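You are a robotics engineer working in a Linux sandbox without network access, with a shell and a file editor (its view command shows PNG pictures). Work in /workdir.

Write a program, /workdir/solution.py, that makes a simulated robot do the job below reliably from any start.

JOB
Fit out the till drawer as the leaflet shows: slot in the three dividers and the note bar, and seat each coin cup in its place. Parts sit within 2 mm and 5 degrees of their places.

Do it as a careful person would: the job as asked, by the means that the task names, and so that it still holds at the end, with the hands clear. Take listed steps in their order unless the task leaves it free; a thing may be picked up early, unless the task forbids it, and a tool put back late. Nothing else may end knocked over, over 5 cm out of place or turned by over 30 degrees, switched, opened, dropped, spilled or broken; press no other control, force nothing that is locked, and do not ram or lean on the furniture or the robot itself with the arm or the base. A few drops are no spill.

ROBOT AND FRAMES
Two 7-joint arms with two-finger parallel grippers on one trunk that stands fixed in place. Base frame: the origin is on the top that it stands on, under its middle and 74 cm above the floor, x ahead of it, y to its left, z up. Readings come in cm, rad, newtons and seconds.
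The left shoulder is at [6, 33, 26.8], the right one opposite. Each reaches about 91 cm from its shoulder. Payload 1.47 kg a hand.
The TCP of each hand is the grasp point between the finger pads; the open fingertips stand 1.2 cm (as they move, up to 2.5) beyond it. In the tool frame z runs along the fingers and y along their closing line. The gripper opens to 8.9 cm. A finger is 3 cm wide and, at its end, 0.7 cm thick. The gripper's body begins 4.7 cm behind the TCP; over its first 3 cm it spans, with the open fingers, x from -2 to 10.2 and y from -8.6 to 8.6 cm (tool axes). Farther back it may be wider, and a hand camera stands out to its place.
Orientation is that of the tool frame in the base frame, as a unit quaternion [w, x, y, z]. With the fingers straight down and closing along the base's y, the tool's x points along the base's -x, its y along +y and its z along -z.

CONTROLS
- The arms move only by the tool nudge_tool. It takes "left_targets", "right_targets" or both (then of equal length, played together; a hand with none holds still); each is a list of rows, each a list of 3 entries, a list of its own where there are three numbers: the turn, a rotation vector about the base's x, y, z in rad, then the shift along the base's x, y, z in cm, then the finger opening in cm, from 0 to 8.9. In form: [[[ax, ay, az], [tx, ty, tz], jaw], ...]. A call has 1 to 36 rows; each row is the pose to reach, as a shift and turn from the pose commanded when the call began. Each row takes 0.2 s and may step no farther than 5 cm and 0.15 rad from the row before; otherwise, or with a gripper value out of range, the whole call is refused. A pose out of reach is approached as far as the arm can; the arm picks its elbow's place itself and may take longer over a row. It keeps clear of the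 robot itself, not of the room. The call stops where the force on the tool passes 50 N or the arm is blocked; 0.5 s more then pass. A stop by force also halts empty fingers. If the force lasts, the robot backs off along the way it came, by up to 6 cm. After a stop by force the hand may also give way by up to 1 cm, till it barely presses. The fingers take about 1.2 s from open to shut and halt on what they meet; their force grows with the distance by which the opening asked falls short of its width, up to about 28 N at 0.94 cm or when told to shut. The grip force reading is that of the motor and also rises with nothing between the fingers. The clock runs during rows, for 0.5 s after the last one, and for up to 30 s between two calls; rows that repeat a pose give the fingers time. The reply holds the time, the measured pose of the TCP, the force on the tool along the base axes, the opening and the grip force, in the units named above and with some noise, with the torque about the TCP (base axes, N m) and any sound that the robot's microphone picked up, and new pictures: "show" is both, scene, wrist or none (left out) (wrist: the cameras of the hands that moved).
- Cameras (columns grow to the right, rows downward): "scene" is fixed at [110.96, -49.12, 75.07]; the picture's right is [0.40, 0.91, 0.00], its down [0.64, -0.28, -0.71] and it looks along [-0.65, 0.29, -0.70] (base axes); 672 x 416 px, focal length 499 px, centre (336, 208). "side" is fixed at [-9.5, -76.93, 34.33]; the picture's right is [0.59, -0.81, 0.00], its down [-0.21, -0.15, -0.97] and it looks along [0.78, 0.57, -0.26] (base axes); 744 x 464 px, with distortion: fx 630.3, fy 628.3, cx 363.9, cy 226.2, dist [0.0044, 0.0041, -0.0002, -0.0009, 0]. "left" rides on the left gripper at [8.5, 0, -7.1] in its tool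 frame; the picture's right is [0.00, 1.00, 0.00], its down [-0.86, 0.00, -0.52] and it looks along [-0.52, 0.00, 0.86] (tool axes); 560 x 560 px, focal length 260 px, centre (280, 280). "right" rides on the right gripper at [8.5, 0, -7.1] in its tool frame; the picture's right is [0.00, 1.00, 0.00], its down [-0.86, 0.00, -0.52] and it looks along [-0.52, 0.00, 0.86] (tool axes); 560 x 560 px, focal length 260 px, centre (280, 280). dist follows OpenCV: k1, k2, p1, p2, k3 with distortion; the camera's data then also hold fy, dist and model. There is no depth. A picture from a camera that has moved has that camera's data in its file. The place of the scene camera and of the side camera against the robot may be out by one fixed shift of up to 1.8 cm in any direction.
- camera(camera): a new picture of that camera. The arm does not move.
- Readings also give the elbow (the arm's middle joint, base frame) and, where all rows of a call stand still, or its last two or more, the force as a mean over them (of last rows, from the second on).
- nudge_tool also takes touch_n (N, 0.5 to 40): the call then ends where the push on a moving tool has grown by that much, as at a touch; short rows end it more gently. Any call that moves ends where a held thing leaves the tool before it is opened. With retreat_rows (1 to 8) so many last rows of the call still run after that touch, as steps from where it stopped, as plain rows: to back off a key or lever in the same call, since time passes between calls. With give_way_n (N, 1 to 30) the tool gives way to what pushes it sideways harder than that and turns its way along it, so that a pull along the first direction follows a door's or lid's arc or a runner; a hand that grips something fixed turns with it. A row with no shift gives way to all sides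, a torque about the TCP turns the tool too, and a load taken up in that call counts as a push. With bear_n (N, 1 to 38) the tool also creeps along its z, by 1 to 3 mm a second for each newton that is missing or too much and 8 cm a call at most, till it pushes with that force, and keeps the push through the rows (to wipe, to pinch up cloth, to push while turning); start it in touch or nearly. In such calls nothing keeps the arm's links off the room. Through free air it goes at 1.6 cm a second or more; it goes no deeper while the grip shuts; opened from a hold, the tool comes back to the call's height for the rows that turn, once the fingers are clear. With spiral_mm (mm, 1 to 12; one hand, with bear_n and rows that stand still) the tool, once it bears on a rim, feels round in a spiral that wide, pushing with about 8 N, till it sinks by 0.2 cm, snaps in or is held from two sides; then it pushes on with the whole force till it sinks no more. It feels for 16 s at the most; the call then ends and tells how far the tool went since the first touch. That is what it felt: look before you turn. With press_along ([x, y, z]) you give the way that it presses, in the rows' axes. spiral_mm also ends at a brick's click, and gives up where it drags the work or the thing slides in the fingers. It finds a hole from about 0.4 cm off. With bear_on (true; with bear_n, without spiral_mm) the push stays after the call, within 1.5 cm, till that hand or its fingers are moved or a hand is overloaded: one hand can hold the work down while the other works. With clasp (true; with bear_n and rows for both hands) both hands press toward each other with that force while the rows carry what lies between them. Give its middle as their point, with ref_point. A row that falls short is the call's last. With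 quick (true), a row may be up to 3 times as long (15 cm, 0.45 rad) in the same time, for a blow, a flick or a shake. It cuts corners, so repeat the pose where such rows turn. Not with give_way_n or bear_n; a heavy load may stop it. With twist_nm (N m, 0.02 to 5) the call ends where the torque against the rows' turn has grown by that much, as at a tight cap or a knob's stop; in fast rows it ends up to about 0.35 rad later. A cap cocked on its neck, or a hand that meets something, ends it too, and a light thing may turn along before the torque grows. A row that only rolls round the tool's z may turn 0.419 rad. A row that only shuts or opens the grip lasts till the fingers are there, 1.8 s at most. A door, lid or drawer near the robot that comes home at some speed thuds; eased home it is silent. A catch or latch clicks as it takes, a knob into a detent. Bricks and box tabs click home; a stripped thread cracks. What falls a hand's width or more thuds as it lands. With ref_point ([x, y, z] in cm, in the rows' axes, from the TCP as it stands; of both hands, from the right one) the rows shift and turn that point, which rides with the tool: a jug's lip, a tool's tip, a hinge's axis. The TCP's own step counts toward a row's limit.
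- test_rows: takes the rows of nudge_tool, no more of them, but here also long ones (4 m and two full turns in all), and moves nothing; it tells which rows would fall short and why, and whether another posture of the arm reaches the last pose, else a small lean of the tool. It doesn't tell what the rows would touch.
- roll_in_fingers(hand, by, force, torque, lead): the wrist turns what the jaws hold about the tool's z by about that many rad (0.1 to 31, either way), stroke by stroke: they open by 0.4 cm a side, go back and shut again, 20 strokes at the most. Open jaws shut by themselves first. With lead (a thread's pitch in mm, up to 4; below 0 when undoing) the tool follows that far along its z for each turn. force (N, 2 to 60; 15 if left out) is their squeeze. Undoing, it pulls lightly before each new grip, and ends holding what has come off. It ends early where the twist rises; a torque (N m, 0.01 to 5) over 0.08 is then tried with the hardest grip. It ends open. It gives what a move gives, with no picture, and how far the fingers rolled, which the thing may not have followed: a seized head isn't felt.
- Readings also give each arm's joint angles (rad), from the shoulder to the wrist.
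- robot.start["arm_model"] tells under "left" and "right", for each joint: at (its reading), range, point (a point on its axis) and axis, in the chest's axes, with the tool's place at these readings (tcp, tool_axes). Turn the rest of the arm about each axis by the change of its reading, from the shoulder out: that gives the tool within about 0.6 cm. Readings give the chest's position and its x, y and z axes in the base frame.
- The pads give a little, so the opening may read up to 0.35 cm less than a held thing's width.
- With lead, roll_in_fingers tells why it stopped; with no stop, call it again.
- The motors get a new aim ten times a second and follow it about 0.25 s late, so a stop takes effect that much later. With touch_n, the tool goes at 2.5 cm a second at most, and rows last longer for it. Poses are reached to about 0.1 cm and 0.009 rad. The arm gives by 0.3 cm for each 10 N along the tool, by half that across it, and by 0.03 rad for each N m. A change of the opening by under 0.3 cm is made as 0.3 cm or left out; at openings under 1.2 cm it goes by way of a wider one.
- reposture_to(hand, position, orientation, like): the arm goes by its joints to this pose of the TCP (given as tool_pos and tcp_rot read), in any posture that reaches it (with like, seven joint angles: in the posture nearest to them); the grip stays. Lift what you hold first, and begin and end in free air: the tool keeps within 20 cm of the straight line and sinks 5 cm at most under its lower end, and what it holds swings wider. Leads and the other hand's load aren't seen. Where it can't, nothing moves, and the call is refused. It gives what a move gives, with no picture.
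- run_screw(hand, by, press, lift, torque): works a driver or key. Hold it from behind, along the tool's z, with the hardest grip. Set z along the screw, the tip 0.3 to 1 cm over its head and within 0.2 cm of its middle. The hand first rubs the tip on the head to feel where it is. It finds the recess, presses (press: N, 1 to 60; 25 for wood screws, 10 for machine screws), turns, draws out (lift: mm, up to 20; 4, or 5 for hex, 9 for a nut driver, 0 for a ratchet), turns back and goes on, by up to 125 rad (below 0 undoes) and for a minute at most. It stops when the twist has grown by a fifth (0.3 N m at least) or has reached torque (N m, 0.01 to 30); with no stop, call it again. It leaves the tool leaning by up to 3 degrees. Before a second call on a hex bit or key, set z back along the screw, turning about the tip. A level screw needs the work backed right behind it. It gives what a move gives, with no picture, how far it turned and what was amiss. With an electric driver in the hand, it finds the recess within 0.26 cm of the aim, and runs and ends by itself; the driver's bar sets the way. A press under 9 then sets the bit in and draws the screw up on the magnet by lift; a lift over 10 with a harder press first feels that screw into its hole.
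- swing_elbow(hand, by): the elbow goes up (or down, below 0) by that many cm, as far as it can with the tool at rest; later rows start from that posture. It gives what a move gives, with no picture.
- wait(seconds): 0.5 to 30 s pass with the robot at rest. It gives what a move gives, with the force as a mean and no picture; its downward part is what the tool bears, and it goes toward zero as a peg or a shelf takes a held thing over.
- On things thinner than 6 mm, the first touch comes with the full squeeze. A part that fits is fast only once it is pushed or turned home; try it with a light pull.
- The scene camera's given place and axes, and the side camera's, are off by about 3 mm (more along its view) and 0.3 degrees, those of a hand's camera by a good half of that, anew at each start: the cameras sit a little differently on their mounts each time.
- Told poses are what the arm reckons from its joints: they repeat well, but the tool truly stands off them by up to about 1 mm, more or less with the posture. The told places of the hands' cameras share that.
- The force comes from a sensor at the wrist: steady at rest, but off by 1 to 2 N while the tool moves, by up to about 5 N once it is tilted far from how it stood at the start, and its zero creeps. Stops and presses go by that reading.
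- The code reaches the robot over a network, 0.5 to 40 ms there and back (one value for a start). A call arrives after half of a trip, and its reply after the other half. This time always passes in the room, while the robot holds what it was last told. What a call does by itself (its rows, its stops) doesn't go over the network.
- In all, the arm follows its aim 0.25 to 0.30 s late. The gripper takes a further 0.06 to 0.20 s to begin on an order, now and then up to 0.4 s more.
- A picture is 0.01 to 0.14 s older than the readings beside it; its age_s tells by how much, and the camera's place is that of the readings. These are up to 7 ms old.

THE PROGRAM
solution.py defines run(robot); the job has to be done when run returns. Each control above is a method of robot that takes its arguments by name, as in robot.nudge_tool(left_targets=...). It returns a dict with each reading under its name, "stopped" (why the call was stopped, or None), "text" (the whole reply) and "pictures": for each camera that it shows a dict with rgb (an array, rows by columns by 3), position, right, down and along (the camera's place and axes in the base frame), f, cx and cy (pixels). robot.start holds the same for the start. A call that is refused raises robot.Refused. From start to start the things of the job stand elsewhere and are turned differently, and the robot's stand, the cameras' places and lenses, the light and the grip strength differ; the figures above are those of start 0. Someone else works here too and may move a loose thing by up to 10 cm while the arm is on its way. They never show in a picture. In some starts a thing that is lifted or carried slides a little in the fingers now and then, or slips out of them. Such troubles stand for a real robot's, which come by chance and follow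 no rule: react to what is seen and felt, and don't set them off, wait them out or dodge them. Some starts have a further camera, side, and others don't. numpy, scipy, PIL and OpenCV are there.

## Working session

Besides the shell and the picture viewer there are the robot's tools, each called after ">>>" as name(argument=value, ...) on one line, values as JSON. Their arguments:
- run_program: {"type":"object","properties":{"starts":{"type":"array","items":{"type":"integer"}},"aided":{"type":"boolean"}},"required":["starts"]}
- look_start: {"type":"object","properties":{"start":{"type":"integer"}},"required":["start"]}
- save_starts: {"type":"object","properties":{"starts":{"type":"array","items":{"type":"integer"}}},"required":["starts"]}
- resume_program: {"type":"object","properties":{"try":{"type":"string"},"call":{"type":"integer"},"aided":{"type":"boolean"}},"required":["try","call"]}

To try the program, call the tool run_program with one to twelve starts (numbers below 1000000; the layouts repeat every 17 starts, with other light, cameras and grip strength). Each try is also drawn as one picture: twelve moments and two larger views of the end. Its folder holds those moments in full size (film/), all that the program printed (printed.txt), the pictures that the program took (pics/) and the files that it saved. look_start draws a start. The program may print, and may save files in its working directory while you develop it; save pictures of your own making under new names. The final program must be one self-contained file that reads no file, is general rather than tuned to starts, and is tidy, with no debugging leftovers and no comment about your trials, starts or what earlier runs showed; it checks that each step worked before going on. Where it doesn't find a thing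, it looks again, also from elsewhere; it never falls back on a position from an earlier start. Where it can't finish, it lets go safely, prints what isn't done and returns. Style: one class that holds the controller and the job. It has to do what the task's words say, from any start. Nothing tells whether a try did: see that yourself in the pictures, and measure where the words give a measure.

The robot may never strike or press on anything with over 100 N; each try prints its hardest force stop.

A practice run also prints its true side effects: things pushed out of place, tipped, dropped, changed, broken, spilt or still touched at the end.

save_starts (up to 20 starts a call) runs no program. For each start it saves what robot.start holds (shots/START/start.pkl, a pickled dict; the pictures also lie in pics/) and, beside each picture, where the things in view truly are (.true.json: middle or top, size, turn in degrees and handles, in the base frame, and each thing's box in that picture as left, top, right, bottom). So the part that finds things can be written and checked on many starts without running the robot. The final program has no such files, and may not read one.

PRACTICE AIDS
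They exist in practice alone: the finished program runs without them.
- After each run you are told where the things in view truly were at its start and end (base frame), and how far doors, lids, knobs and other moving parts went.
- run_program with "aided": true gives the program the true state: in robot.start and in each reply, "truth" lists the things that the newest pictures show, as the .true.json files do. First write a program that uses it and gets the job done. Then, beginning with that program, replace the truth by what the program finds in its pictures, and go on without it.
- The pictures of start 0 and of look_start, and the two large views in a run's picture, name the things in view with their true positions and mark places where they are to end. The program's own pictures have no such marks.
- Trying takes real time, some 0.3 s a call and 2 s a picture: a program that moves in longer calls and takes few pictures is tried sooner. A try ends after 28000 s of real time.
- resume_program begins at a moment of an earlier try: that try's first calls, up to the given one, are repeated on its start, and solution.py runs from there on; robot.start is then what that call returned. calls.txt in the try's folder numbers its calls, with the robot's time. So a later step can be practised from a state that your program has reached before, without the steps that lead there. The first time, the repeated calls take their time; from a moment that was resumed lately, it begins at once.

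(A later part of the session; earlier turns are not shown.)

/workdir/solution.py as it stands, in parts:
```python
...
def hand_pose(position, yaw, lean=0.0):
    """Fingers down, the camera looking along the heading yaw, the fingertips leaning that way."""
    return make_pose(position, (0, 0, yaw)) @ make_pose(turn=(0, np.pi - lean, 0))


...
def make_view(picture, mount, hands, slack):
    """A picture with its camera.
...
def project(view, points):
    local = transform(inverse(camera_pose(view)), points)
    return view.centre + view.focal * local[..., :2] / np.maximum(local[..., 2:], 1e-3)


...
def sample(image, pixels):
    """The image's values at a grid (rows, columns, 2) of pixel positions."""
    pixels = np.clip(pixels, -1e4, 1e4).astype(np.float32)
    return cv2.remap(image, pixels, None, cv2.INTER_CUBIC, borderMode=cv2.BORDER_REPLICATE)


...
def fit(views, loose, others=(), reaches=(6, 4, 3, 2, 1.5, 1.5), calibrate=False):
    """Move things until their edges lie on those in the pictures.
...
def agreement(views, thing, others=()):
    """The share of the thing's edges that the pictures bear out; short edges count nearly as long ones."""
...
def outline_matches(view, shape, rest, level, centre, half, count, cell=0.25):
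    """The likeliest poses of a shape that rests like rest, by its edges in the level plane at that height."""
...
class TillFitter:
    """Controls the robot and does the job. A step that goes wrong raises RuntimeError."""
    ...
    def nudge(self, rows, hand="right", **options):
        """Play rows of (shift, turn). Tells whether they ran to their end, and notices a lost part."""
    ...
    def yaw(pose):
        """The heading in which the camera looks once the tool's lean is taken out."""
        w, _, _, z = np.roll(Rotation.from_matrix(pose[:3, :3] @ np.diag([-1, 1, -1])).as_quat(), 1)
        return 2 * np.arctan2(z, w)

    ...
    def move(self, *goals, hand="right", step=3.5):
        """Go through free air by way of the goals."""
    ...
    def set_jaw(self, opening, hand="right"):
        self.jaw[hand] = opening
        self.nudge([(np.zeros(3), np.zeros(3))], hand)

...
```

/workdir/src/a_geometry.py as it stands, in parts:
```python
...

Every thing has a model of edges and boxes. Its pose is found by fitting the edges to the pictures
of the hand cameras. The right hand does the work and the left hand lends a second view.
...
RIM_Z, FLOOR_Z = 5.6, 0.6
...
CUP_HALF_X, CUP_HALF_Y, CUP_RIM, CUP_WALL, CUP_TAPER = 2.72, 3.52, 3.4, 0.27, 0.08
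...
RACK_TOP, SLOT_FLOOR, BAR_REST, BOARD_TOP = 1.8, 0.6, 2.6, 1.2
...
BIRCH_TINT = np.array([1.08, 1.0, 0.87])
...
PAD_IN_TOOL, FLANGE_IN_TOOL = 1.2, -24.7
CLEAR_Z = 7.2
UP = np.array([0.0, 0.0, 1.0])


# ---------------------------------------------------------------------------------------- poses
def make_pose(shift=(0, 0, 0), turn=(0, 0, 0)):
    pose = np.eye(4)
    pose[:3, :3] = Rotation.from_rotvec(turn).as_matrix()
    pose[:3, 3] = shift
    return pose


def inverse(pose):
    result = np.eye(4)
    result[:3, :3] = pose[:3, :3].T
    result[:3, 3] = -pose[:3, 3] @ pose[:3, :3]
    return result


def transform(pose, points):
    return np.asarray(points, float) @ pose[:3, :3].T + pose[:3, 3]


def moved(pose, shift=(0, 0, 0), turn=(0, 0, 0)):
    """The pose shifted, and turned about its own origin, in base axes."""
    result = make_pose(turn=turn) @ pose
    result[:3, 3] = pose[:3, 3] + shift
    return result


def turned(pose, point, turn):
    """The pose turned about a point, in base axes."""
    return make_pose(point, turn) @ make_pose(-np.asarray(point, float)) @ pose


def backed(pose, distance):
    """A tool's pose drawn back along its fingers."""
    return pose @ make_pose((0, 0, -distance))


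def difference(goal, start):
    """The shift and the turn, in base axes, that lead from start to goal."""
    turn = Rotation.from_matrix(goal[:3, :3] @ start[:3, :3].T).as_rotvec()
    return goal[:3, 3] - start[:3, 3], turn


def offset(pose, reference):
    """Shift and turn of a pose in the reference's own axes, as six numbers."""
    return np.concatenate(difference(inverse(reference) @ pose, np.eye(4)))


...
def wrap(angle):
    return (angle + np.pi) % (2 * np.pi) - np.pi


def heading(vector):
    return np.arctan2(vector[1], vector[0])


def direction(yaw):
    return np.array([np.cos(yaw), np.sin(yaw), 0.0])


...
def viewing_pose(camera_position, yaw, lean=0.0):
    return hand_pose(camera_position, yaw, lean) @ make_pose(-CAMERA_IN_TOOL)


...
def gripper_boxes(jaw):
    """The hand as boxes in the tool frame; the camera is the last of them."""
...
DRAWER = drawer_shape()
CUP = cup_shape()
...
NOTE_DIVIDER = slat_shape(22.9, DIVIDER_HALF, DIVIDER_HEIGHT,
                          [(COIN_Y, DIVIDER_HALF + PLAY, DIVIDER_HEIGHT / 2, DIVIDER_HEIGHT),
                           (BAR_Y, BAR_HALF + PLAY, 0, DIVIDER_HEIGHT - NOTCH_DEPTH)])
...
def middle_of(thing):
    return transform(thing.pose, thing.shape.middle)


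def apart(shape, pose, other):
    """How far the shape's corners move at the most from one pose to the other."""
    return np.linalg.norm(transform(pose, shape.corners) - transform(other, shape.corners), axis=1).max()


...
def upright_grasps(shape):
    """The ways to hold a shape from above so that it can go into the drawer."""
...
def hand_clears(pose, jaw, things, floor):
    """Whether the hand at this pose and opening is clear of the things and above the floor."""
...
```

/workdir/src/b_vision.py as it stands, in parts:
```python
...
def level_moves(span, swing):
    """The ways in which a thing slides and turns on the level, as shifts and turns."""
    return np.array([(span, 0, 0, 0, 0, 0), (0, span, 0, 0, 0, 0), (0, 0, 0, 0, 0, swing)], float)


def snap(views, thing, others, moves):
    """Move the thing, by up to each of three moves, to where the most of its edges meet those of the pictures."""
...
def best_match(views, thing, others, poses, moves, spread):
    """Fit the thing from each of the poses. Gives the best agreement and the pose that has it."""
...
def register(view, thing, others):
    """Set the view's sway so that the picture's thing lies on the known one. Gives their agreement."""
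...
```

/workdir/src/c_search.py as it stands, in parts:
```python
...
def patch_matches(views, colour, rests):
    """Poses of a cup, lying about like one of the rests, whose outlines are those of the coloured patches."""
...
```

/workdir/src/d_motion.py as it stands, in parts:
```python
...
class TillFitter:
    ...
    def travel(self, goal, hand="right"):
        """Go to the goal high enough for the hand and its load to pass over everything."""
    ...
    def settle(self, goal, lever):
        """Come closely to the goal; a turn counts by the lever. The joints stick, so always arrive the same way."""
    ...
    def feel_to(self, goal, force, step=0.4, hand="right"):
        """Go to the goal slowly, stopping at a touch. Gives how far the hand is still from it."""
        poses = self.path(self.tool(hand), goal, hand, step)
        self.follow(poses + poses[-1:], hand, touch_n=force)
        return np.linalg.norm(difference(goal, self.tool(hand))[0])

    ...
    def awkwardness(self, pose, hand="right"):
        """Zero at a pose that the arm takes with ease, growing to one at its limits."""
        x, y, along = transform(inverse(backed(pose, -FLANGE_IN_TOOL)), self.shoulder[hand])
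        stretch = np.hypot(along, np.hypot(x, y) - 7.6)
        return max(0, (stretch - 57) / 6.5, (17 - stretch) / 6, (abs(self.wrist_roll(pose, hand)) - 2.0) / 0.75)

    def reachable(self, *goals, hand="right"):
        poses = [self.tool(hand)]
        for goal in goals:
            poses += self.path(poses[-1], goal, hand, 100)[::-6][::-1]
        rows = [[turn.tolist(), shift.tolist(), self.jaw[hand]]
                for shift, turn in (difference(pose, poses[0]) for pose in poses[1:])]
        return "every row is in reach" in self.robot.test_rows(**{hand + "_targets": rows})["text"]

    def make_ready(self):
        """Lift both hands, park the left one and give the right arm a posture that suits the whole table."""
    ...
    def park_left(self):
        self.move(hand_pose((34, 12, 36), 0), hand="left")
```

```bash
cd /workdir; cat > src/e_job.py <<'E'
    # ---- looking

    def look(self, hand="right", slack=0.04):
        picture = self.robot.camera(camera=hand)["pictures"][hand]
        hands = [(self.tool(h), gripper_boxes(self.width(h))[:-1 if h == hand else None]) for h in self.shoulder]
        return make_view(picture, self.mount[hand], hands, slack)

    def known(self):
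        return [thing for thing in (self.drawer, *self.parts) if thing.known]

    def look_at(self, target, yaw, distance=22):
        """A view of the target along the heading yaw, with the hand tilted as far as the reach asks for."""
        upright = viewing_pose(target + distance * (UP - 0.33 * direction(yaw)), yaw)
        axis = direction(heading(target - self.shoulder["right"]) - np.pi / 2)
        tilt = min(np.arange(-3, 8) / 10,
                   key=lambda tilt: abs(tilt) + self.awkwardness(turned(upright, target, tilt * axis)))
        self.travel(turned(upright, target, tilt * axis))
        return self.look()

    def views_of(self, spot):
        """Two crossing views of a spot on the table. They are kept till something is found changed."""
        if spot not in self.lookout_views:
            yaws = sorted((np.pi / 2, np.pi), key=lambda yaw: abs(wrap(yaw - self.yaw(self.tool()))))
            self.lookout_views[spot] = [self.look_at(np.array([*spot, 4.0]), yaw) for yaw in yaws]
        return self.lookout_views[spot]

    def set_drawer(self, pose):
        self.drawer.pose, self.drawer.known = pose, True
        for part in self.parts:
            if part.seat is not None:
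                part.pose = pose @ part.seat

    def match_drawer(self, view, poses):
        """Take the drawer to be where it fits the view best, starting from the poses, if it fits well."""
        best = (0.0, None)
        before = self.drawer.pose, self.drawer.known
        for pose in poses:
            self.set_drawer(make_pose((*pose[:2, 3], 0), heading(pose[:3, 0]) * UP))
            match = best_match([view], self.drawer, self.known(), [self.drawer.pose], level_moves(0.7, 0.03),
                               (0.3, 0.3, 0.2, 0.003, 0.003, 0.03))
            best = max(best, match, key=lambda match: match[0])
        self.set_drawer(best[1] if best[0] > 0.72 else before[0])
        self.drawer.known = before[1] or best[0] > 0.72
        return best[0] > 0.72

    def find_drawer(self):
        """Look for the drawer from one spot after another, then check it from right above it."""
        for spot in sorted(LOOKOUTS, key=lambda spot: np.linalg.norm(middle_of(self.drawer)[:2] - spot)):
            target = np.array([*spot, RIM_Z])
            for _ in range(2):
                view = self.look_at(target, np.pi, 27)
                found = outline_matches(view, DRAWER, np.eye(4), target, 20, [], 2)
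                poses = [pose @ make_pose(turn=quarter * np.pi / 2 * UP) for pose in found for quarter in range(4)]
                if self.match_drawer(view, poses) and np.linalg.norm(middle_of(self.drawer)[:2] - target[:2]) < 7:
                    return view
                target = found[0][:3, 3] + RIM_Z * UP
                if np.linalg.norm(target[:2] - spot) > 16:
                    break
        raise RuntimeError("the drawer is nowhere to be seen")

    def calibrate(self):
        """Find the drawer, and by views of it from three sides how the camera sits and tints."""
        views = [self.find_drawer()]
        views += [self.look_at(middle_of(self.drawer), yaw, 25) for yaw in (1.5 * np.pi, 0.5 * np.pi)]
        self.set_drawer(make_pose((*self.drawer.pose[:2, 3], 0), heading(self.drawer.pose[:3, 0]) * UP))
        if min(register(view, self.drawer, []) for view in views) < 0.7:
            raise RuntimeError("the drawer did not keep still")
        fit(views, [(self.drawer, (1, 1, 0.02, 0.001, 0.001, 0.1))], calibrate=True)
        floor = transform(self.drawer.pose, list(product(range(-6, 7), range(-6, 7), [FLOOR_Z])))
        tint = np.median(sample(views[0].rgb, project(views[0], floor)[None])[0], axis=0)
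        self.mount["right"].gain = BIRCH_TINT * tint[1] / tint

    def search(self, part, spot):
        """The agreement and pose of the best match for a loose part near the spot."""
        views, known = self.views_of(spot), self.known()
        if part.shape is not CUP:
            part.ground = RACK_TOP + 0.1
            poses = [pose for view, rest in product(views, part.rests)
                     for pose in outline_matches(view, part.shape, rest, spot, 14, known, 6)]
            if part.shape is NOTE_DIVIDER:
                poses += [turned(pose, pose[:3, 3], np.pi * UP) for pose in poses]
            return best_match(views, part, known, poses, level_moves(0.6, 0.02), (0.5, 0.5, 0.1, 0.02, 0.005, 0.05))
        options = level_moves(0.5, 0.1), (0.3, 0.3, 0.2, 0.05, 0.05, 0.05)
        score, pose = best_match(views, part, known, patch_matches(views, part.colour, part.rests)[:6], *options)
        if score == 0:
            return score, pose
        poses = [rest @ make_pose(-CUP.middle, heading(pose[:3, 0]) * UP) for rest in part.rests]
        poses = [moved(p, (transform(pose, CUP_RIM * UP) - transform(p, CUP_RIM * UP)) * (1, 1, 0)) for p in poses]
        return best_match(views, part, known, [pose, *poses], *options)

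    def find(self, part):
        """Look for a loose part from one spot after another, and closer at a doubtful match."""
        for spot in sorted(LOOKOUTS, key=lambda spot: np.linalg.norm(middle_of(part)[:2] - spot)):
            score, pose = self.search(part, spot)
            if 0.55 < score < 0.86:
                score, pose = self.search(part, tuple(transform(pose, part.shape.middle)[:2].round()))
            if score > 0.8:
                part.pose, part.known = pose, True
                return
        raise RuntimeError(f"the {part.name} is nowhere to be seen")

    def confirm(self, part, views):
        """Refine a known part's pose in new views. Tells whether it is still there."""
        tilt = 0.03 if part.shape is CUP else 0.01
        score, pose = best_match(views, part, self.known(), [part.pose], level_moves(0.6, 0.04),
                                 (0.3, 0.3, 0.1, tilt, tilt, 0.05))
        if score > 0.7:
            part.pose = pose
        return score > 0.7

    def measure_held(self, part, helped):
        """Fit the held part and the drawer below it in the same pictures, so that the arm's errors drop out."""
        hold, tool = self.held["right"], self.tool()
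        views = [self.look(slack=1e-3)]
        if not self.match_drawer(views[0], [self.drawer.pose]):
            raise RuntimeError("the drawer is not where it was")
        if helped:
            views.append(self.look("left", slack=0.3))
            register(views[1], self.drawer, self.known())
        slides = np.array([(*tool[:3, 0] * 0.5, 0, 0, 0), (*tool[:3, 2] * 0.5, 0, 0, 0), (0, 0, 0, *tool[:3, 1] * 0.06)])
        snap(views, part, self.known(), slides)
        fit(views, [(part, (0.2, 0.05, 0.2, 0.004, 0.03, 0.005)), (self.drawer, (0.2, 0.2, 0.1, 0.002, 0.002, 0.01))],
            self.known())
        self.set_drawer(self.drawer.pose)
        hold.grip = inverse(tool) @ part.pose
        return views

    # ---- taking and placing

    def free_places(self, part):
        taken = [middle_of(other) for other in self.parts if other.seat is not None and other is not part]
        return [place for place in part.places
                if all(np.linalg.norm(transform(self.drawer.pose @ place, part.shape.middle) - middle) > 1
                       for middle in taken)]

    def plan(self, part, grasps, goals):
        """The easiest grasp and goal, by its index, with which the hand can take the part and set it there."""
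        others = [thing for thing in self.known() if thing is not part]
        options = []
        for grasp, (index, goal) in product(grasps, enumerate(goals)):
            tools = part.pose @ grasp.tool, goal @ grasp.tool
            strains = [self.awkwardness(pose) for tool in tools for pose in (tool, backed(tool, 5))]
            if max(strains) < 1:
                options.append((grasp.cost + np.sum(np.square(strains)), index, grasp, tools))
        for _, index, grasp, (take, put) in sorted(options, key=lambda option: option[0]):
            if (all(hand_clears(backed(take, back), grasp.opening, [part, *others], max(part.ground, 1.4))
                    for back in (0, 1.5, 3))
                    and all(hand_clears(moved(put, rise * UP), grasp.width + 1.2, others, 1.4) for rise in (0, 1.5, 3))
                    and self.reachable(backed(take, 7), take, moved(take, 7 * UP), moved(put, 7 * UP), put)):
                return grasp, index
        return None

    def take(self, part, grasp):
        """Look at the part once more, grip it and lift it clear."""
        self.jaw["right"] = grasp.opening
        self.travel(backed(part.pose @ grasp.tool, 7.5))
        self.lookout_views = {}
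        if not self.confirm(part, [self.look()]):
            part.known = False
            raise RuntimeError(f"the {part.name} is not where it was")
        goal = part.pose @ grasp.tool
        self.move(backed(goal, 3.6))
        if self.feel_to(goal, 5) > 0.4:
            raise RuntimeError(f"the fingers met something on the way to the {part.name}")
        self.set_jaw(0)
        if abs(self.width() - grasp.width) > 0.3:
            raise RuntimeError(f"the fingers missed the {part.name}")
        nominal = inverse(grasp.tool)
        slide = offset(inverse(self.tool()) @ part.pose, nominal) * (1, 0, 1, 0, 1, 0)
        self.held["right"] = SimpleNamespace(part=part, grip=nominal @ make_pose(slide[:3], slide[3:]),
                                             width=self.width())
        part.ground, part.seat = 0.0, None
        self.move(moved(self.tool(), 2 * UP), step=0.5)

    def line_up(self, part, place, helped):
        """Bring the held part just above its place, as closely as the pictures tell."""
        rise = RIM_Z + 0.35 - place[2, 3]
        for _ in range(6):
            self.measure_held(part, helped)
            goal = self.drawer.pose @ make_pose(rise * UP) @ place
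            misses = transform(goal, part.shape.corners[::2]) - transform(part.pose, part.shape.corners[::2])
            if np.abs(misses[:, :2]).max() < 0.03 and np.abs(misses[:, 2]).max() < 0.15:
                return
            self.settle(goal @ inverse(self.held["right"].grip), part.shape.high[0])

    def insert(self, part, place):
        helped = part.shape is not CUP
        start = moved(self.drawer.pose @ place, (CLEAR_Z - place[2, 3]) * UP)
        self.travel(start @ inverse(self.held["right"].grip))
        if helped:
            self.move(viewing_pose((37, 1, 30), -0.35, 0.25), hand="left")
        for _ in range(4):
            self.line_up(part, place, helped)
            depth = part.pose[2, 3] - (self.drawer.pose @ place)[2, 3]
            short = self.feel_to(moved(self.tool(), -(depth + 0.3) * UP), 3)
            self.measure_held(part, helped)
            if apart(part.shape, part.pose, self.drawer.pose @ place) < 0.3:
                break
            self.move(moved(self.tool(), (RIM_Z + 0.8 - part.pose[2, 3]) * UP), step=1)
        else:
            raise RuntimeError(f"the {part.name} would not go in")
        if helped:
            self.park_left()
        self.let_go()
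        part.seat = place
        self.set_drawer(self.drawer.pose)

    def let_go(self):
        hold = self.held.pop("right")
        self.set_jaw(hold.width + 1.2)
        self.move(moved(self.tool(), 4 * UP), step=1)

    # ---- the job

    def run(self):
        self.make_ready()
        self.calibrate()
        for part in self.parts:
            self.find(part)
        for part in self.parts:
            places = self.free_places(part)
            plan = self.plan(part, upright_grasps(part.shape), [self.drawer.pose @ place for place in places])
            if plan is None:
                print("no plan", part.name)
                continue
            self.take(part, plan[0])
            self.insert(part, places[plan[1]])
        self.look_at(middle_of(self.drawer), np.pi)


def run(robot):
    TillFitter(robot).run()
E
python - <<'E'
s=open('/workdir/src/a_geometry.py').read()
s=s.replace('''CLEAR_Z = 7.2
''','''CLEAR_Z = 7.2
# Spots to look at, which between them cover the right hand's part of the table.
LOOKOUTS = [(28, -21), (53, -19), (77, -22), (40, -31), (40, -9), (65, -31), (65, -9), (20, -9), (84, -10), (84, -31)]
''')
open('/workdir/src/a_geometry.py','w').write(s)
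s=open('/workdir/src/e_job.py').read()
s=s.replace('''        for spot in sorted(LOOKOUTS, key=lambda spot: np.linalg.norm(middle_of(self.drawer)[:2] - spot)):
''','''        for spot in self.lookouts(self.drawer):
''')
s=s.replace('''        for spot in sorted(LOOKOUTS, key=lambda spot: np.linalg.norm(middle_of(part)[:2] - spot)):
''','''        for spot in self.lookouts(part):
''')
s=s.replace('''    def set_drawer(''','''    def lookouts(self, thing):
        """The spots to look at: nearest first to where the thing was last seen, if it ever was."""
        if thing.pose[:3, 3].any():
            return sorted(LOOKOUTS, key=lambda spot: np.linalg.norm(middle_of(thing)[:2] - spot))
        first = LOOKOUTS[1 if thing.shape is DRAWER else 2 if thing.shape is CUP else 0]
        return sorted(LOOKOUTS, key=lambda spot: spot != first)

    def set_drawer(''')
open('/workdir/src/e_job.py','w').write(s)
E
cat > src/z_dev.py <<'E'


# ---- development hook (not part of the final program)
import pickle as _pk, time as _time, traceback as _tb
np.set_printoptions(precision=3, suppress=True, linewidth=200)
_LOG = open('dev.txt', 'w')
def dbg(*a):
    print(*a, file=_LOG, flush=True)
def _fmt(t): return f"{middle_of(t).round(2)} {Rotation.from_matrix(t.pose[:3,:3]).as_euler('xyz',True).round(1)}"
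def _hook(name, after):
    old = getattr(TillFitter, name, None)
    if old is None: return
    def new(self, *a, **k):
        try:
            r = old(self, *a, **k)
        except RuntimeError as e:
            if not getattr(e, 'told', 0): dbg(f"[{self.reading['clock']:.0f}] !! {name}: {e}"); e.told = 1
            raise
        s = after(self, r, *a, **k)
        if s: dbg(f"[{self.reading['clock']:.0f}] {name}: {s}")
        return r
    setattr(TillFitter, name, new)
_N = [0]
def _dump(self, views, tag):
    _N[0] += 1
    vs = [copy(v) for v in views]
    for v in vs: v.rgb = cv2.imencode('.jpg', v.rgb.clip(0, 255).round().astype(np.uint8), [1, 97, cv2.IMWRITE_JPEG_SAMPLING_FACTOR, cv2.IMWRITE_JPEG_SAMPLING_FACTOR_444])[1]
    _pk.dump((tag, vs, [(t.name, t.pose, t.ground, t.known) for t in (self.drawer, *self.parts)]), open(f'd{_N[0]:03d}.pkl', 'wb'))
    return f"d{_N[0]}"
def _held(self, views, part, *a, **k):
    place = min(part.places, key=lambda p: apart(part.shape, part.pose, self.drawer.pose @ p))
    o = offset(part.pose, self.drawer.pose @ place)
    return (f"{_dump(self, views, part.name)} off {(o[:3]*10).round(2)} {(o[3:]*1e3).round(1)} ag",
            *[f"{agreement([v], t, self.known()):.2f}" for v in views for t in (part, self.drawer)],
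            f"grip {self.held['right'].grip[:3,3].round(2)}")
_hook('measure_held', lambda *a, **k: ' '.join(_held(*a, **k)))
_hook('calibrate', lambda s, r: f"{_fmt(s.drawer)} mount {(offset(s.mount['right'].pose, np.eye(4))*[10,10,10,1e3,1e3,1e3]).round(1)}")
_hook('search', lambda s, r, part, spot: f"{part.name} {tuple(map(int,spot))} {r[0]:.2f} {_fmt(SimpleNamespace(shape=part.shape,pose=r[1]))}" + (' '+_dump(s, s.views_of(spot), part.name) if r[0] < .86 else ''))
_hook('confirm', lambda s, r, part, views: f"{part.name} {r} {_fmt(part)} {agreement(views, part, s.known()):.2f} {_dump(s, views, part.name)}")
_hook('plan', lambda s, r, part, *a: f"{part.name} " + ("None" if r is None else f"tool {r[0].tool[:3,3].round(1)} z {r[0].tool[:3,2].round(2)} w {r[0].width:.1f} goal {r[1]}"))
_hook('feel_to', lambda s, r, *a, **k: f"short {r:.2f} F {s.reading['right_wrist_force']} T {s.reading['right_ft_torque']} w {s.width()} {(s.reading['stopped'] or '')[:22]}")
_hook('settle', lambda s, r, goal, *a: f"{(np.concatenate(difference(goal, s.tool()))*[10,10,10,1e3,1e3,1e3]).round(1)}")
for _n in ('take', 'insert', 'find', 'find_drawer', 'move', 'nudge'): _hook(_n, lambda *a, **k: None)
_run = run
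def run(robot):
    t0 = _time.time()
    try:
        _run(robot)
    except Exception:
        dbg(_tb.format_exc()); print('CRASH')
    dbg('real', round(_time.time() - t0), 'cpu', round(_time.process_time()))
E
cat > build.sh <<'E'
#!/bin/sh
# build.sh [final]
cd /workdir
if [ "$1" = final ]; then cat src/[a-y]_*.py > solution.py; else cat src/[a-z]_*.py > solution.py; fi
python -c "import ast;ast.parse(open('solution.py').read())" && wc -l solution.py
E
chmod +x build.sh; ./build.sh; python -c "import pyflakes" 2>&1; python -c "import solution" ; rm -f dev.txt
```

```text
1048 solution.py
Traceback (most recent call last):
  File "<string>", line 1, in <module>
    import pyflakes
ModuleNotFoundError: No module named 'pyflakes'
```

>>> run_program(starts=[0])

```text
start 0: the program ran to its end; ended at 215 s after 181 calls; force stops 0; side effects: td long is still touched; picture: runs/006_start0/film.png
truly, at the start (base frame, cm): till drawer middle [54.9, -18.0, 2.8], turned -1.0 degrees; walnut coin divider middle [27.0, -21.8, 2.9], turned 96.0 degrees; birch note divider middle [22.7, -22.2, 2.9], turned 96.0 degrees; birch note divider middle [31.3, -21.3, 2.9], turned -84.0 degrees; walnut note bar middle [35.7, -20.8, 3.5], turned 96.0 degrees; red coin cup middle [82.4, -12.1, 3.6], turned -40.0 degrees; yellow coin cup middle [75.1, -31.6, 3.6], turned 71.0 degrees; blue coin cup middle [77.8, -21.0, 3.6], turned 1.0 degrees; till drawer leaflet middle [55.3, 13.0, 13.3], turned -3.0 degrees; divider parts board middle [29.2, -21.5, 1.3], turned 6.0 degrees
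truly, at the end (base frame, cm): till drawer middle [54.8, -17.8, 2.8], turned -1.0 degrees; walnut coin divider middle [54.8, -22.1, 8.8], turned 179.0 degrees; birch note divider middle [22.7, -22.2, 2.9], turned 96.0 degrees; birch note divider middle [31.3, -21.3, 2.9], turned -84.0 degrees; walnut note bar middle [35.7, -20.8, 3.5], turned 96.0 degrees; red coin cup middle [82.4, -12.1, 3.6], turned -40.0 degrees; yellow coin cup middle [75.1, -31.6, 3.6], turned 71.0 degrees; blue coin cup middle [77.8, -21.0, 3.6], turned 1.0 degrees; till drawer leaflet middle [55.3, 13.0, 13.3], turned -3.0 degrees; coin cup board middle [77.8, -21.0, 0.6], turned 1.0 degrees; divider parts board middle [29.2, -21.5, 1.3], turned 6.0 degrees
CRASH
```

```bash
cd /workdir; cat runs/006_start0/dev.txt | cut -c1-230; wc -l src/*
```

```text
[24] calibrate: [ 54.94 -18.     2.8 ] [ 0.   0.  -0.8] mount [-0.7  0.2 -0.5 -2.7  0.6  0.5]
[30] search: coin divider (28, -21) 0.88 [ 27.  -21.8   2.7] [ 1.3 -0.1 96.1]
[30] search: first note divider (28, -21) 0.95 [ 22.74 -22.23   2.72] [ 0.4 -0.1 96.1]
[30] search: second note divider (28, -21) 0.94 [ 31.34 -21.32   2.74] [  0.   -0.1 -83.9]
[30] search: note bar (28, -21) 0.94 [ 35.74 -20.81   3.46] [-0.8  0.1 96.1]
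[48] search: red cup (77, -22) 0.94 [ 82.47 -12.08   3.62] [-0.1 -0.4 49.7]
[48] search: yellow cup (77, -22) 0.97 [ 75.19 -31.63   3.65] [  0.1   0.7 -19.2]
[48] search: blue cup (77, -22) 0.98 [ 77.85 -20.99   3.64] [ 0.2 -0.6 91.4]
[48] plan: coin divider tool [-0.   0.   4.2] z [ 0.  0. -1.] w 0.6 goal 1
[57] confirm: coin divider True [ 27.   -21.77   2.65] [ 1.5 -0.6 96.1] 0.95 d1
[61] feel_to: short 0.10 F [0.2, 0.2, 0.1] T [-0.04, 0.03, 0.01] w 2.4 
[70] measure_held: d2 off [-0.48  0.53 68.73] [ 5.1 23.7  6.3] ag 0.72 0.97 0.78 0.88 grip [0.11 0.05 3.92]
[72] settle: [-0.1  0.1  0.1 -4.7  1.7 -0.2]
[72] measure_held: d3 off [ 0.19  0.37 53.18] [ 0.1 -0.6  2.3] ag 0.73 0.96 0.78 0.88 grip [0.06 0.1  3.97]
[79] settle: [-0.1 -0.2  0.7 -7.9  1.5 -2.2]
[79] measure_held: d4 off [-1.28 -0.26 52.45] [-3.5 -5.3 -0. ] ag 0.69 0.97 0.69 0.87 grip [0.17 0.14 4.01]
[86] settle: [-0.5 -0.3 -0.7 -1.4  4.7  4.1]
[86] measure_held: d5 off [ 1.21 -0.46 53.74] [ 3.1  3.  -6.8] ag 0.71 0.96 0.81 0.87 grip [-0.01  0.14  4.05]
[92] settle: [ 0.   0.  -0.1 -6.9  5.1  0.9]
[92] measure_held: d6 off [-0.32 -0.05 53.02] [-3.4 -8.5 -1.7] ag 0.93 0.97 0.78 0.88 grip [0.01 0.14 4.11]
[99] settle: [-0.4  0.6 -0.3 -1.4  1.5  1.8]
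[99] measure_held: d7 off [ 0.06  0.64 53.46] [ 0.4  0.7 -1. ] ag 0.93 0.96 0.70 0.89 grip [-0.02  0.16  4.11]
[106] settle: [-0.   0.7  0.1  0.4  6.6  1.1]
[107] feel_to: short 4.40 F [0.3, -0.1, 0.0] T [-0.05, 0.03, 0.03] w 0.6 stopped in row 5 (righ
[107] measure_held: d8 off [-0.26  0.82 41.07] [2.  8.2 0.5] ag 0.93 0.96 0.86 0.86 grip [-0.03  0.18  4.11]
[109] measure_held: d9 off [-0.7   0.77 58.74] [ 4.3 13.3 -1.9] ag 0.90 0.97 0.79 0.88 grip [0.05 0.18 4.08]
[116] settle: [ 0.2  0.8 -0.8  2.4 -0.8  1.7]
[116] measure_held: d10 off [ 0.75  0.84 54.29] [ 3.7 -5.2 -1.2] ag 0.92 0.96 0.69 0.87 grip [-0.02  0.19  4.1 ]
[123] settle: [-0.1 -0.  -0.1 -4.3  0.8  3.3]
[123] measure_held: d11 off [-0.32  0.04 53.59] [-1.9  1.5 -2.8] ag 0.91 0.96 0.78 0.88 grip [0.02 0.2  4.11]
[126] settle: [ 0.1  0.  -0.8  0.2  1.5  0.8]
[126] measure_held: d12 off [ 0.23 -0.03 54.  ] [ 0.5  2.6 -1.3] ag 0.91 0.96 0.77 0.88 grip [0.01 0.2  4.12]
[128] feel_to: short 4.89 F [2.1, -1.0, 0.3] T [-0.04, 0.04, -0.07] w 0.6 stopped in row 4 (righ
[128] measure_held: d13 off [-1.84  0.63 46.49] [ 2.   2.  -3.1] ag 0.90 0.98 0.87 0.87 grip [0.07 0.21 4.06]
[130] measure_held: d14 off [-1.54  0.4  58.02] [2.2 0.6 0.1] ag 0.90 0.96 0.83 0.89 grip [0.03 0.21 4.09]
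[135] settle: [ 0.1  0.  -0.2 -1.8  4.5  2. ]
[135] measure_held: d15 off [ 0.1  -0.04 53.84] [-0.1  2.6 -4. ] ag 0.91 0.96 0.77 0.89 grip [-0.    0.2   4.07]
[142] settle: [ 0.7 -0.4 -0.  -0.1  2.6  6. ]
[142] measure_held: d16 off [ 0.19 -0.38 53.55] [-1.4  7.4 -5.6] ag 0.90 0.97 0.83 0.89 grip [0.05 0.21 4.07]
[149] settle: [ 0.4 -0.5  0.5  4.7  5.4 -0.4]
[149] measure_held: d17 off [ 0.43 -0.27 52.97] [5.3 3.7 1.5] ag 0.90 0.96 0.82 0.89 grip [0.02 0.22 4.06]
[156] settle: [ 0.6 -0.1  0.1  1.3 -4.4  0.3]
[156] measure_held: d18 off [ 0.96 -0.01 53.55] [ 3.4 -6.7 -0.2] ag 0.90 0.96 0.80 0.87 grip [0.01 0.21 4.07]
[159] settle: [ 0.1 -0.2  0.1 -2.7  1.3  0.3]
[159] measure_held: d19 off [-0.2  -0.44 54.51] [-6.9 19.2  0.1] ag 0.60 0.96 0.81 0.89 grip [0.03 0.2  3.95]
[166] settle: [-0.2  0.6  0.1 -2.7  1.1  5.6]
[167] feel_to: short 4.97 F [0.1, 0.4, 0.5] T [-0.08, -0.01, 0.03] w 0.6 stopped in row 4 (righ
[167] measure_held: d20 off [-0.81  0.66 46.55] [-4.4 -4.8 -3.9] ag 0.67 0.98 0.81 0.87 grip [0.02 0.2  3.95]
[169] measure_held: d21 off [-0.95  0.48 57.75] [ -3.5 -15.5  -5.7] ag 0.90 0.99 0.83 0.87 grip [0.03 0.19 4.06]
[176] settle: [ 0.1  0.4  0.   0.4  4.7 -6. ]
[176] measure_held: d22 off [-1.06  0.45 54.08] [ 0.2 16.3 10.9] ag 0.67 0.93 0.70 0.89 grip [0.13 0.22 4.  ]
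[183] settle: [ 0.4 -0.2 -0.1 -3.6  4.2  2.9]
[183] measure_held: d23 off [ 1.32 -0.33 52.69] [-2.5 -8.6 -7.3] ag 0.91 0.96 0.81 0.88 grip [0.05 0.2  4.07]
[190] settle: [-0.3 -1.1  0.  -0.6 -0.4 -2.6]
[190] measure_held: d24 off [-0.19 -1.29 53.65] [-0.9  1.2  2.1] ag 0.88 0.97 0.84 0.90 grip [0.01 0.21 4.08]
[197] settle: [ 0.4 -0.3 -0.2  3.1  5.2 -2. ]
[197] measure_held: d25 off [ 0.41 -0.07 53.57] [4.8 2.9 2.3] ag 0.91 0.96 0.79 0.88 grip [0.01 0.2  4.07]
[204] settle: [ 0.   0.2  0.   6.8 -7.2 -2.4]
[204] measure_held: d26 off [ 0.28  0.5  53.38] [ 7.2 -7.5  2.5] ag 0.91 0.96 0.78 0.89 grip [0.01 0.2  4.06]
[212] settle: [-0.5  0.4 -0.7 -2.9  4.5 -2.3]
[213] feel_to: short 3.73 F [-0.5, 0.0, -0.3] T [-0.1, -0.01, -0.03] w 0.6 stopped in row 7 (righ
[213] measure_held: d27 off [ 0.03  0.93 34.58] [-0.8  0.4  2.3] ag 0.92 0.93 0.86 0.88 grip [-0.01  0.21  4.1 ]
[215] !! insert: the coin divider would not go in
Traceback (most recent call last):
  File "solution.py", line 1045, in run
    _run(robot)
    ~~~~^^^^^^^
  File "solution.py", line 997, in run
    TillFitter(robot).run()
    ~~~~~~~~~~~~~~~~~~~~~^^
  File "solution.py", line 992, in run
    self.insert(part, places[plan[1]])
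    ~~~~~~~~~~~^^^^^^^^^^^^^^^^^^^^^^^
  File "solution.py", line 1012, in new
    r = old(self, *a, **k)
  File "solution.py", line 966, in insert
    raise RuntimeError(f"the {part.name} would not go in")
RuntimeError: the coin divider would not go in

real 352 cpu 33
  286 src/a_geometry.py
  208 src/b_vision.py
  122 src/c_search.py
  142 src/d_motion.py
  239 src/e_job.py
   51 src/z_dev.py
 1048 total
```

```bash
cd /workdir
./build.sh final; cat >> solution.py <<'E'

def run(robot):
    np.set_printoptions(precision=1, suppress=True, linewidth=200)
    f=TillFitter(robot); f.make_ready(); out=open('dev.txt','w')
    goal=hand_pose((55,-22,14),np.pi); f.move(goal)
    Z=np.zeros(3); cmd=np.zeros(6)
    ref=f.tool(); j0=np.array(f.reading['right_joint angles'])
    def go(rows,tag):
        nonlocal cmd
        rows=np.array(rows,float); f.nudge([(r[:3],r[3:]) for r in rows]); cmd=cmd+rows[-1]
        s,t=difference(f.tool(),ref); e=np.r_[s,t]-cmd
        print(tag,'err',e*[10,10,10,1e3,1e3,1e3],'j',(np.array(f.reading['right_joint angles'])-j0)*1e3,file=out)
    O=np.zeros(6)
    for i in range(2): go([O]*10,'wait')
    D=np.array([.3,.3,.5,.03,.03,.03])
    for i in range(4): go([D,D,O,O],'A')
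    for i in range(3): go([-D,-D,O,O],'A-')
    for i in range(5): s=np.array([.02,0,0,0,0,.002]); go([D,D,s,s],'B')
    for i in range(8): go([[.03,0,0,0,0,0]]*2,'Cx')
    for i in range(8): go([[0,.03,0,0,0,0]]*2,'Cy')
    for i in range(6): go([[0,0,0,0,0,.003]]*2,'Cyaw')
    for i in range(6): go([[0,0,0,0,0,-.003]]*2,'Cyaw-')
    for i in range(4):
        s=np.array([.03,-.03,0,0,0,.003])*(-1)**i
        go([s+D*.7*(-.72)**(k//2) for k in range(20)]+[s],'D')
    for i in range(6): go([[0,0,-.4,0,0,0]],'down')
E
```

```text
997 solution.py
```

>>> run_program(starts=[0])

```text
start 0: the program ran to its end; ended at 81 s after 58 calls; force stops 0; side effects: none; picture: runs/007_start0/film.png
truly, at the start (base frame, cm): till drawer middle [54.9, -18.0, 2.8], turned -1.0 degrees; walnut coin divider middle [27.0, -21.8, 2.9], turned 96.0 degrees; birch note divider middle [22.7, -22.2, 2.9], turned 96.0 degrees; birch note divider middle [31.3, -21.3, 2.9], turned -84.0 degrees; walnut note bar middle [35.7, -20.8, 3.5], turned 96.0 degrees; red coin cup middle [82.4, -12.1, 3.6], turned -40.0 degrees; yellow coin cup middle [75.1, -31.6, 3.6], turned 71.0 degrees; blue coin cup middle [77.8, -21.0, 3.6], turned 1.0 degrees; till drawer leaflet middle [55.3, 13.0, 13.3], turned -3.0 degrees; divider parts board middle [29.2, -21.5, 1.3], turned 6.0 degrees
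truly, at the end (base frame, cm): till drawer middle [54.9, -18.0, 2.8], turned -1.0 degrees; walnut coin divider middle [27.0, -21.8, 2.9], turned 96.0 degrees; birch note divider middle [22.7, -22.2, 2.9], turned 96.0 degrees; birch note divider middle [31.3, -21.3, 2.9], turned -84.0 degrees; walnut note bar middle [35.7, -20.8, 3.5], turned 96.0 degrees; red coin cup middle [82.4, -12.1, 3.6], turned -40.0 degrees; yellow coin cup middle [75.1, -31.6, 3.6], turned 71.0 degrees; blue coin cup middle [77.8, -21.0, 3.6], turned 1.0 degrees; coin cup board middle [77.8, -21.0, 0.6], turned 1.0 degrees; divider parts board middle [29.2, -21.5, 1.3], turned 6.0 degrees; till drawer leaflet middle [55.3, 13.0, 13.3], turned -3.0 degrees
```

```bash
cd /workdir; cat runs/007_start0/dev.txt
```

```text
wait err [0. 0. 0. 0. 0. 0.] j [2. 0. 0. 2. 0. 0. 2.]
wait err [0. 0. 0. 0. 0. 0.] j [2. 0. 0. 2. 0. 0. 2.]
A err [ 0.2  0.8  1.   2.   0.  -2. ] j [ 2.  0.  0. -1.  2.  1.  4.]
A err [ 0.4  0.5  0.6 -2.   4.  -2. ] j [ 2.  4. -2. -5.  0.  7.  4.]
A err [ 0.4  0.7  1.3  4.   0.  -2. ] j [ 0.  0. -2. -1.  6.  1. -2.]
A err [ 0.4  0.8  1.1  4.   0.  -2. ] j [ 2.  0. -2.  0.  6.  0.  0.]
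A- err [ 0.   0.   0.2 -6.  -0.  -6. ] j [ 6.  2. -4.  0. -5.  1. 12.]
A- err [ 0.3  0.1 -0.3 -4.   4.  -2. ] j [ 4.  6. -4. -5. -3.  7.  5.]
A- err [ 0.1  0.6 -0.2 -6.   2.  -6. ] j [ 7.  4. -4. -3. -5.  3. 12.]
B err [ 0.2  0.5 -0.1  6.   4.  -2. ] j [ 2.  4. -2. -3.  7.  3. -5.]
B err [ 0.3  0.3  1.   4.  -2.  -6. ] j [ 2.  0. -4. -1.  6.  0. -3.]
B err [ 0.4  0.7  0.7  4.   0.  -2. ] j [ 4.  2. -4. -1.  6.  0. -7.]
B err [ 0.1  0.3  0.3  6.   2.  -4. ] j [ 2.  4. -4. -3.  7.  1. -9.]
B err [ 0.2  0.8  0.5  2.   4.  -4. ] j [  4.   7.  -4.  -8.   6.   7. -10.]
Cx err [-0.   0.8  0.5  2.   4.  -4. ] j [  4.   7.  -4.  -8.   6.   7. -10.]
Cx err [ 0.7  0.3  0.1  2.   4.  -4. ] j [  4.   9.  -4. -12.   6.   7. -10.]
Cx err [ 0.4  0.4  0.2  2.   4.  -4. ] j [  4.   9.  -4. -12.   6.   7. -10.]
Cx err [ 0.1  0.4  0.1  2.   4.  -4. ] j [  4.   9.  -4. -12.   6.   7. -10.]
Cx err [-0.2  0.4  0.1  2.   4.  -4. ] j [  4.   9.  -4. -12.   6.   7. -10.]
Cx err [ 0.4 -0.2  0.3  2.   4.  -4. ] j [  2.  13.  -6. -15.   4.   8. -12.]
Cx err [ 0.1 -0.1  0.3  2.   4.  -4. ] j [  2.  11.  -6. -14.   4.   8. -12.]
Cx err [ 0.1  1.1  0.1  2.   4.  -4. ] j [  4.  14.  -4. -17.   4.   8. -10.]
Cy err [ 0.1  0.7  0.1  2.   4.  -4. ] j [  4.  13.  -4. -17.   4.   8. -10.]
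Cy err [ 0.1  0.4  0.1  2.   4.  -4. ] j [  4.  14.  -4. -17.   4.   8. -10.]
Cy err [ 0.1  0.1  0.1  2.   4.  -4. ] j [  4.  14.  -4. -17.   4.   8. -10.]
Cy err [ 0.7  0.5  0.1  2.   4.  -4. ] j [  6.  16.  -4. -19.   4.   8.  -9.]
Cy err [ 0.7  0.2  0.1  2.   4.  -4. ] j [  6.  16.  -4. -19.   4.   8.  -9.]
Cy err [ 0.7 -0.1  0.1  2.   4.  -4. ] j [  6.  16.  -4. -19.   4.   8.  -9.]
Cy err [ 1.1  0.6  0.3  2.   4.  -4. ] j [  6.  18.  -4. -22.   4.  10.  -7.]
Cy err [ 1.1  0.2  0.2  2.   4.  -4. ] j [  6.  18.  -4. -21.   4.   8.  -7.]
Cyaw err [ 1.1  0.2  0.2  2.   4.  -7. ] j [  6.  18.  -4. -22.   4.   8.  -7.]
Cyaw err [  1.1   0.2   0.3   2.    4.  -10. ] j [  6.  18.  -4. -22.   4.   8.  -7.]
Cyaw err [-0.1  0.4  0.1  2.   4.  -3. ] j [  6.  14.  -2. -17.   4.   8. -14.]
Cyaw err [-0.   0.4  0.1  2.   4.  -6. ] j [  6.  14.  -2. -19.   4.   8. -14.]
Cyaw err [-0.   0.4  0.1  2.   4.  -9. ] j [  6.  14.  -2. -19.   4.   8. -14.]
Cyaw err [-0.   0.4  0.   2.   4.  -4. ] j [  6.  14.  -2. -19.   4.   8. -23.]
Cyaw- err [-0.   0.4  0.1  2.   4.  -1. ] j [  6.  14.  -2. -19.   4.   8. -23.]
Cyaw- err [-0.1  0.3  0.   2.   4.  -6. ] j [  6.  14.  -2. -19.   4.   8. -14.]
Cyaw- err [-0.1  0.4  0.   2.   4.  -3. ] j [  6.  14.  -2. -19.   4.   8. -14.]
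Cyaw- err [-0.   0.3  0.   2.   4.  -0. ] j [  6.  14.  -2. -19.   4.   8. -14.]
Cyaw- err [-0.1  0.3 -0.1  2.   4.  -7. ] j [  7.  14.  -4. -17.   4.   8.  -5.]
Cyaw- err [-0.1  0.3  0.   2.   4.  -4. ] j [  7.  14.  -4. -17.   4.   8.  -5.]
D err [ 0.6  0.2  0.5  0.   6.  -5. ] j [  7.  18.  -4. -24.   2.  15.  -5.]
D err [ 0.6  0.5  0.5  2.   4.  -4. ] j [  7.  16.  -4. -21.   4.  10.  -5.]
D err [-0.1  0.4  0.2  0.  -0.  -7. ] j [  9.  13.  -6. -15.   0.   5.  -2.]
D err [ 0.5  0.9  0.8  2.   0.  -8. ] j [ 11.  13.  -6. -15.   2.   3.   0.]
down err [ 0.5 -0.2  0.5  2.  -2.  -8. ] j [  9.  18.  -7. -10.   2.  -7.   0.]
down err [ 0.5 -0.  -0.2  2.   0.  -8. ] j [  9.  27.  -7.  -7.   0. -18.   0.]
down err [ 0.2  0.3  0.4  2.   0.  -8. ] j [ 11.  30.  -7.  -1.   0. -28.   2.]
down err [-0.   0.6  0.1  2.   0.  -8. ] j [ 11.  37.  -7.   4.  -1. -39.   4.]
down err [ 0.3  0.4  0.2  2.   0.  -8. ] j [ 11.  44.  -7.   6.  -3. -49.   4.]
down err [ 0.3  0.5 -0.   2.   0.  -8. ] j [ 13.  51.  -9.   9.  -3. -60.   5.]
```

```bash
cd /workdir; python - <<'E'
s=open('solution.py').read()
s=s[:s.index("    for i in range(2): go([O]*10")]+'''    U=np.array([0,0,.4,0,0,0])
    for tag,s,n in (('G',O,6),('yaw',[0,0,0,0,0,.002],7),('yaw-',[0,0,0,0,0,-.002],7),('rx',[0,0,0,.002,0,0],6),('rx-',[0,0,0,-.002,0,0],6),('y',[0,.02,0,0,0,0],5)):
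        for i in range(n): go([U+s,U+s,s,s],tag)
    for i in range(3): go([U,U,U*.75,U*.5,U*.25,O,O],'slow')
    for i in range(3): go([U*5,U*5,O,O],'fast')
'''
open('solution.py','w').write(s)
E
```

```text
(no output)
```

>>> run_program(starts=[0])

```text
start 0: the program ran to its end; ended at 69 s after 49 calls; force stops 0; side effects: none; picture: runs/008_start0/film.png
truly, at the start (base frame, cm): till drawer middle [54.9, -18.0, 2.8], turned -1.0 degrees; walnut coin divider middle [27.0, -21.8, 2.9], turned 96.0 degrees; birch note divider middle [22.7, -22.2, 2.9], turned 96.0 degrees; birch note divider middle [31.3, -21.3, 2.9], turned -84.0 degrees; walnut note bar middle [35.7, -20.8, 3.5], turned 96.0 degrees; red coin cup middle [82.4, -12.1, 3.6], turned -40.0 degrees; yellow coin cup middle [75.1, -31.6, 3.6], turned 71.0 degrees; blue coin cup middle [77.8, -21.0, 3.6], turned 1.0 degrees; till drawer leaflet middle [55.3, 13.0, 13.3], turned -3.0 degrees; divider parts board middle [29.2, -21.5, 1.3], turned 6.0 degrees
truly, at the end (base frame, cm): till drawer middle [54.9, -18.0, 2.8], turned -1.0 degrees; walnut coin divider middle [27.0, -21.8, 2.9], turned 96.0 degrees; birch note divider middle [22.7, -22.2, 2.9], turned 96.0 degrees; birch note divider middle [31.3, -21.3, 2.9], turned -84.0 degrees; walnut note bar middle [35.7, -20.8, 3.5], turned 96.0 degrees; red coin cup middle [82.4, -12.1, 3.6], turned -40.0 degrees; yellow coin cup middle [75.1, -31.6, 3.6], turned 71.0 degrees; blue coin cup middle [77.8, -21.0, 3.6], turned 1.0 degrees; coin cup board middle [77.8, -21.0, 0.6], turned 1.0 degrees; divider parts board middle [29.2, -21.5, 1.3], turned 6.0 degrees; till drawer leaflet middle [55.3, 13.0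, 13.3], turned -3.0 degrees
```

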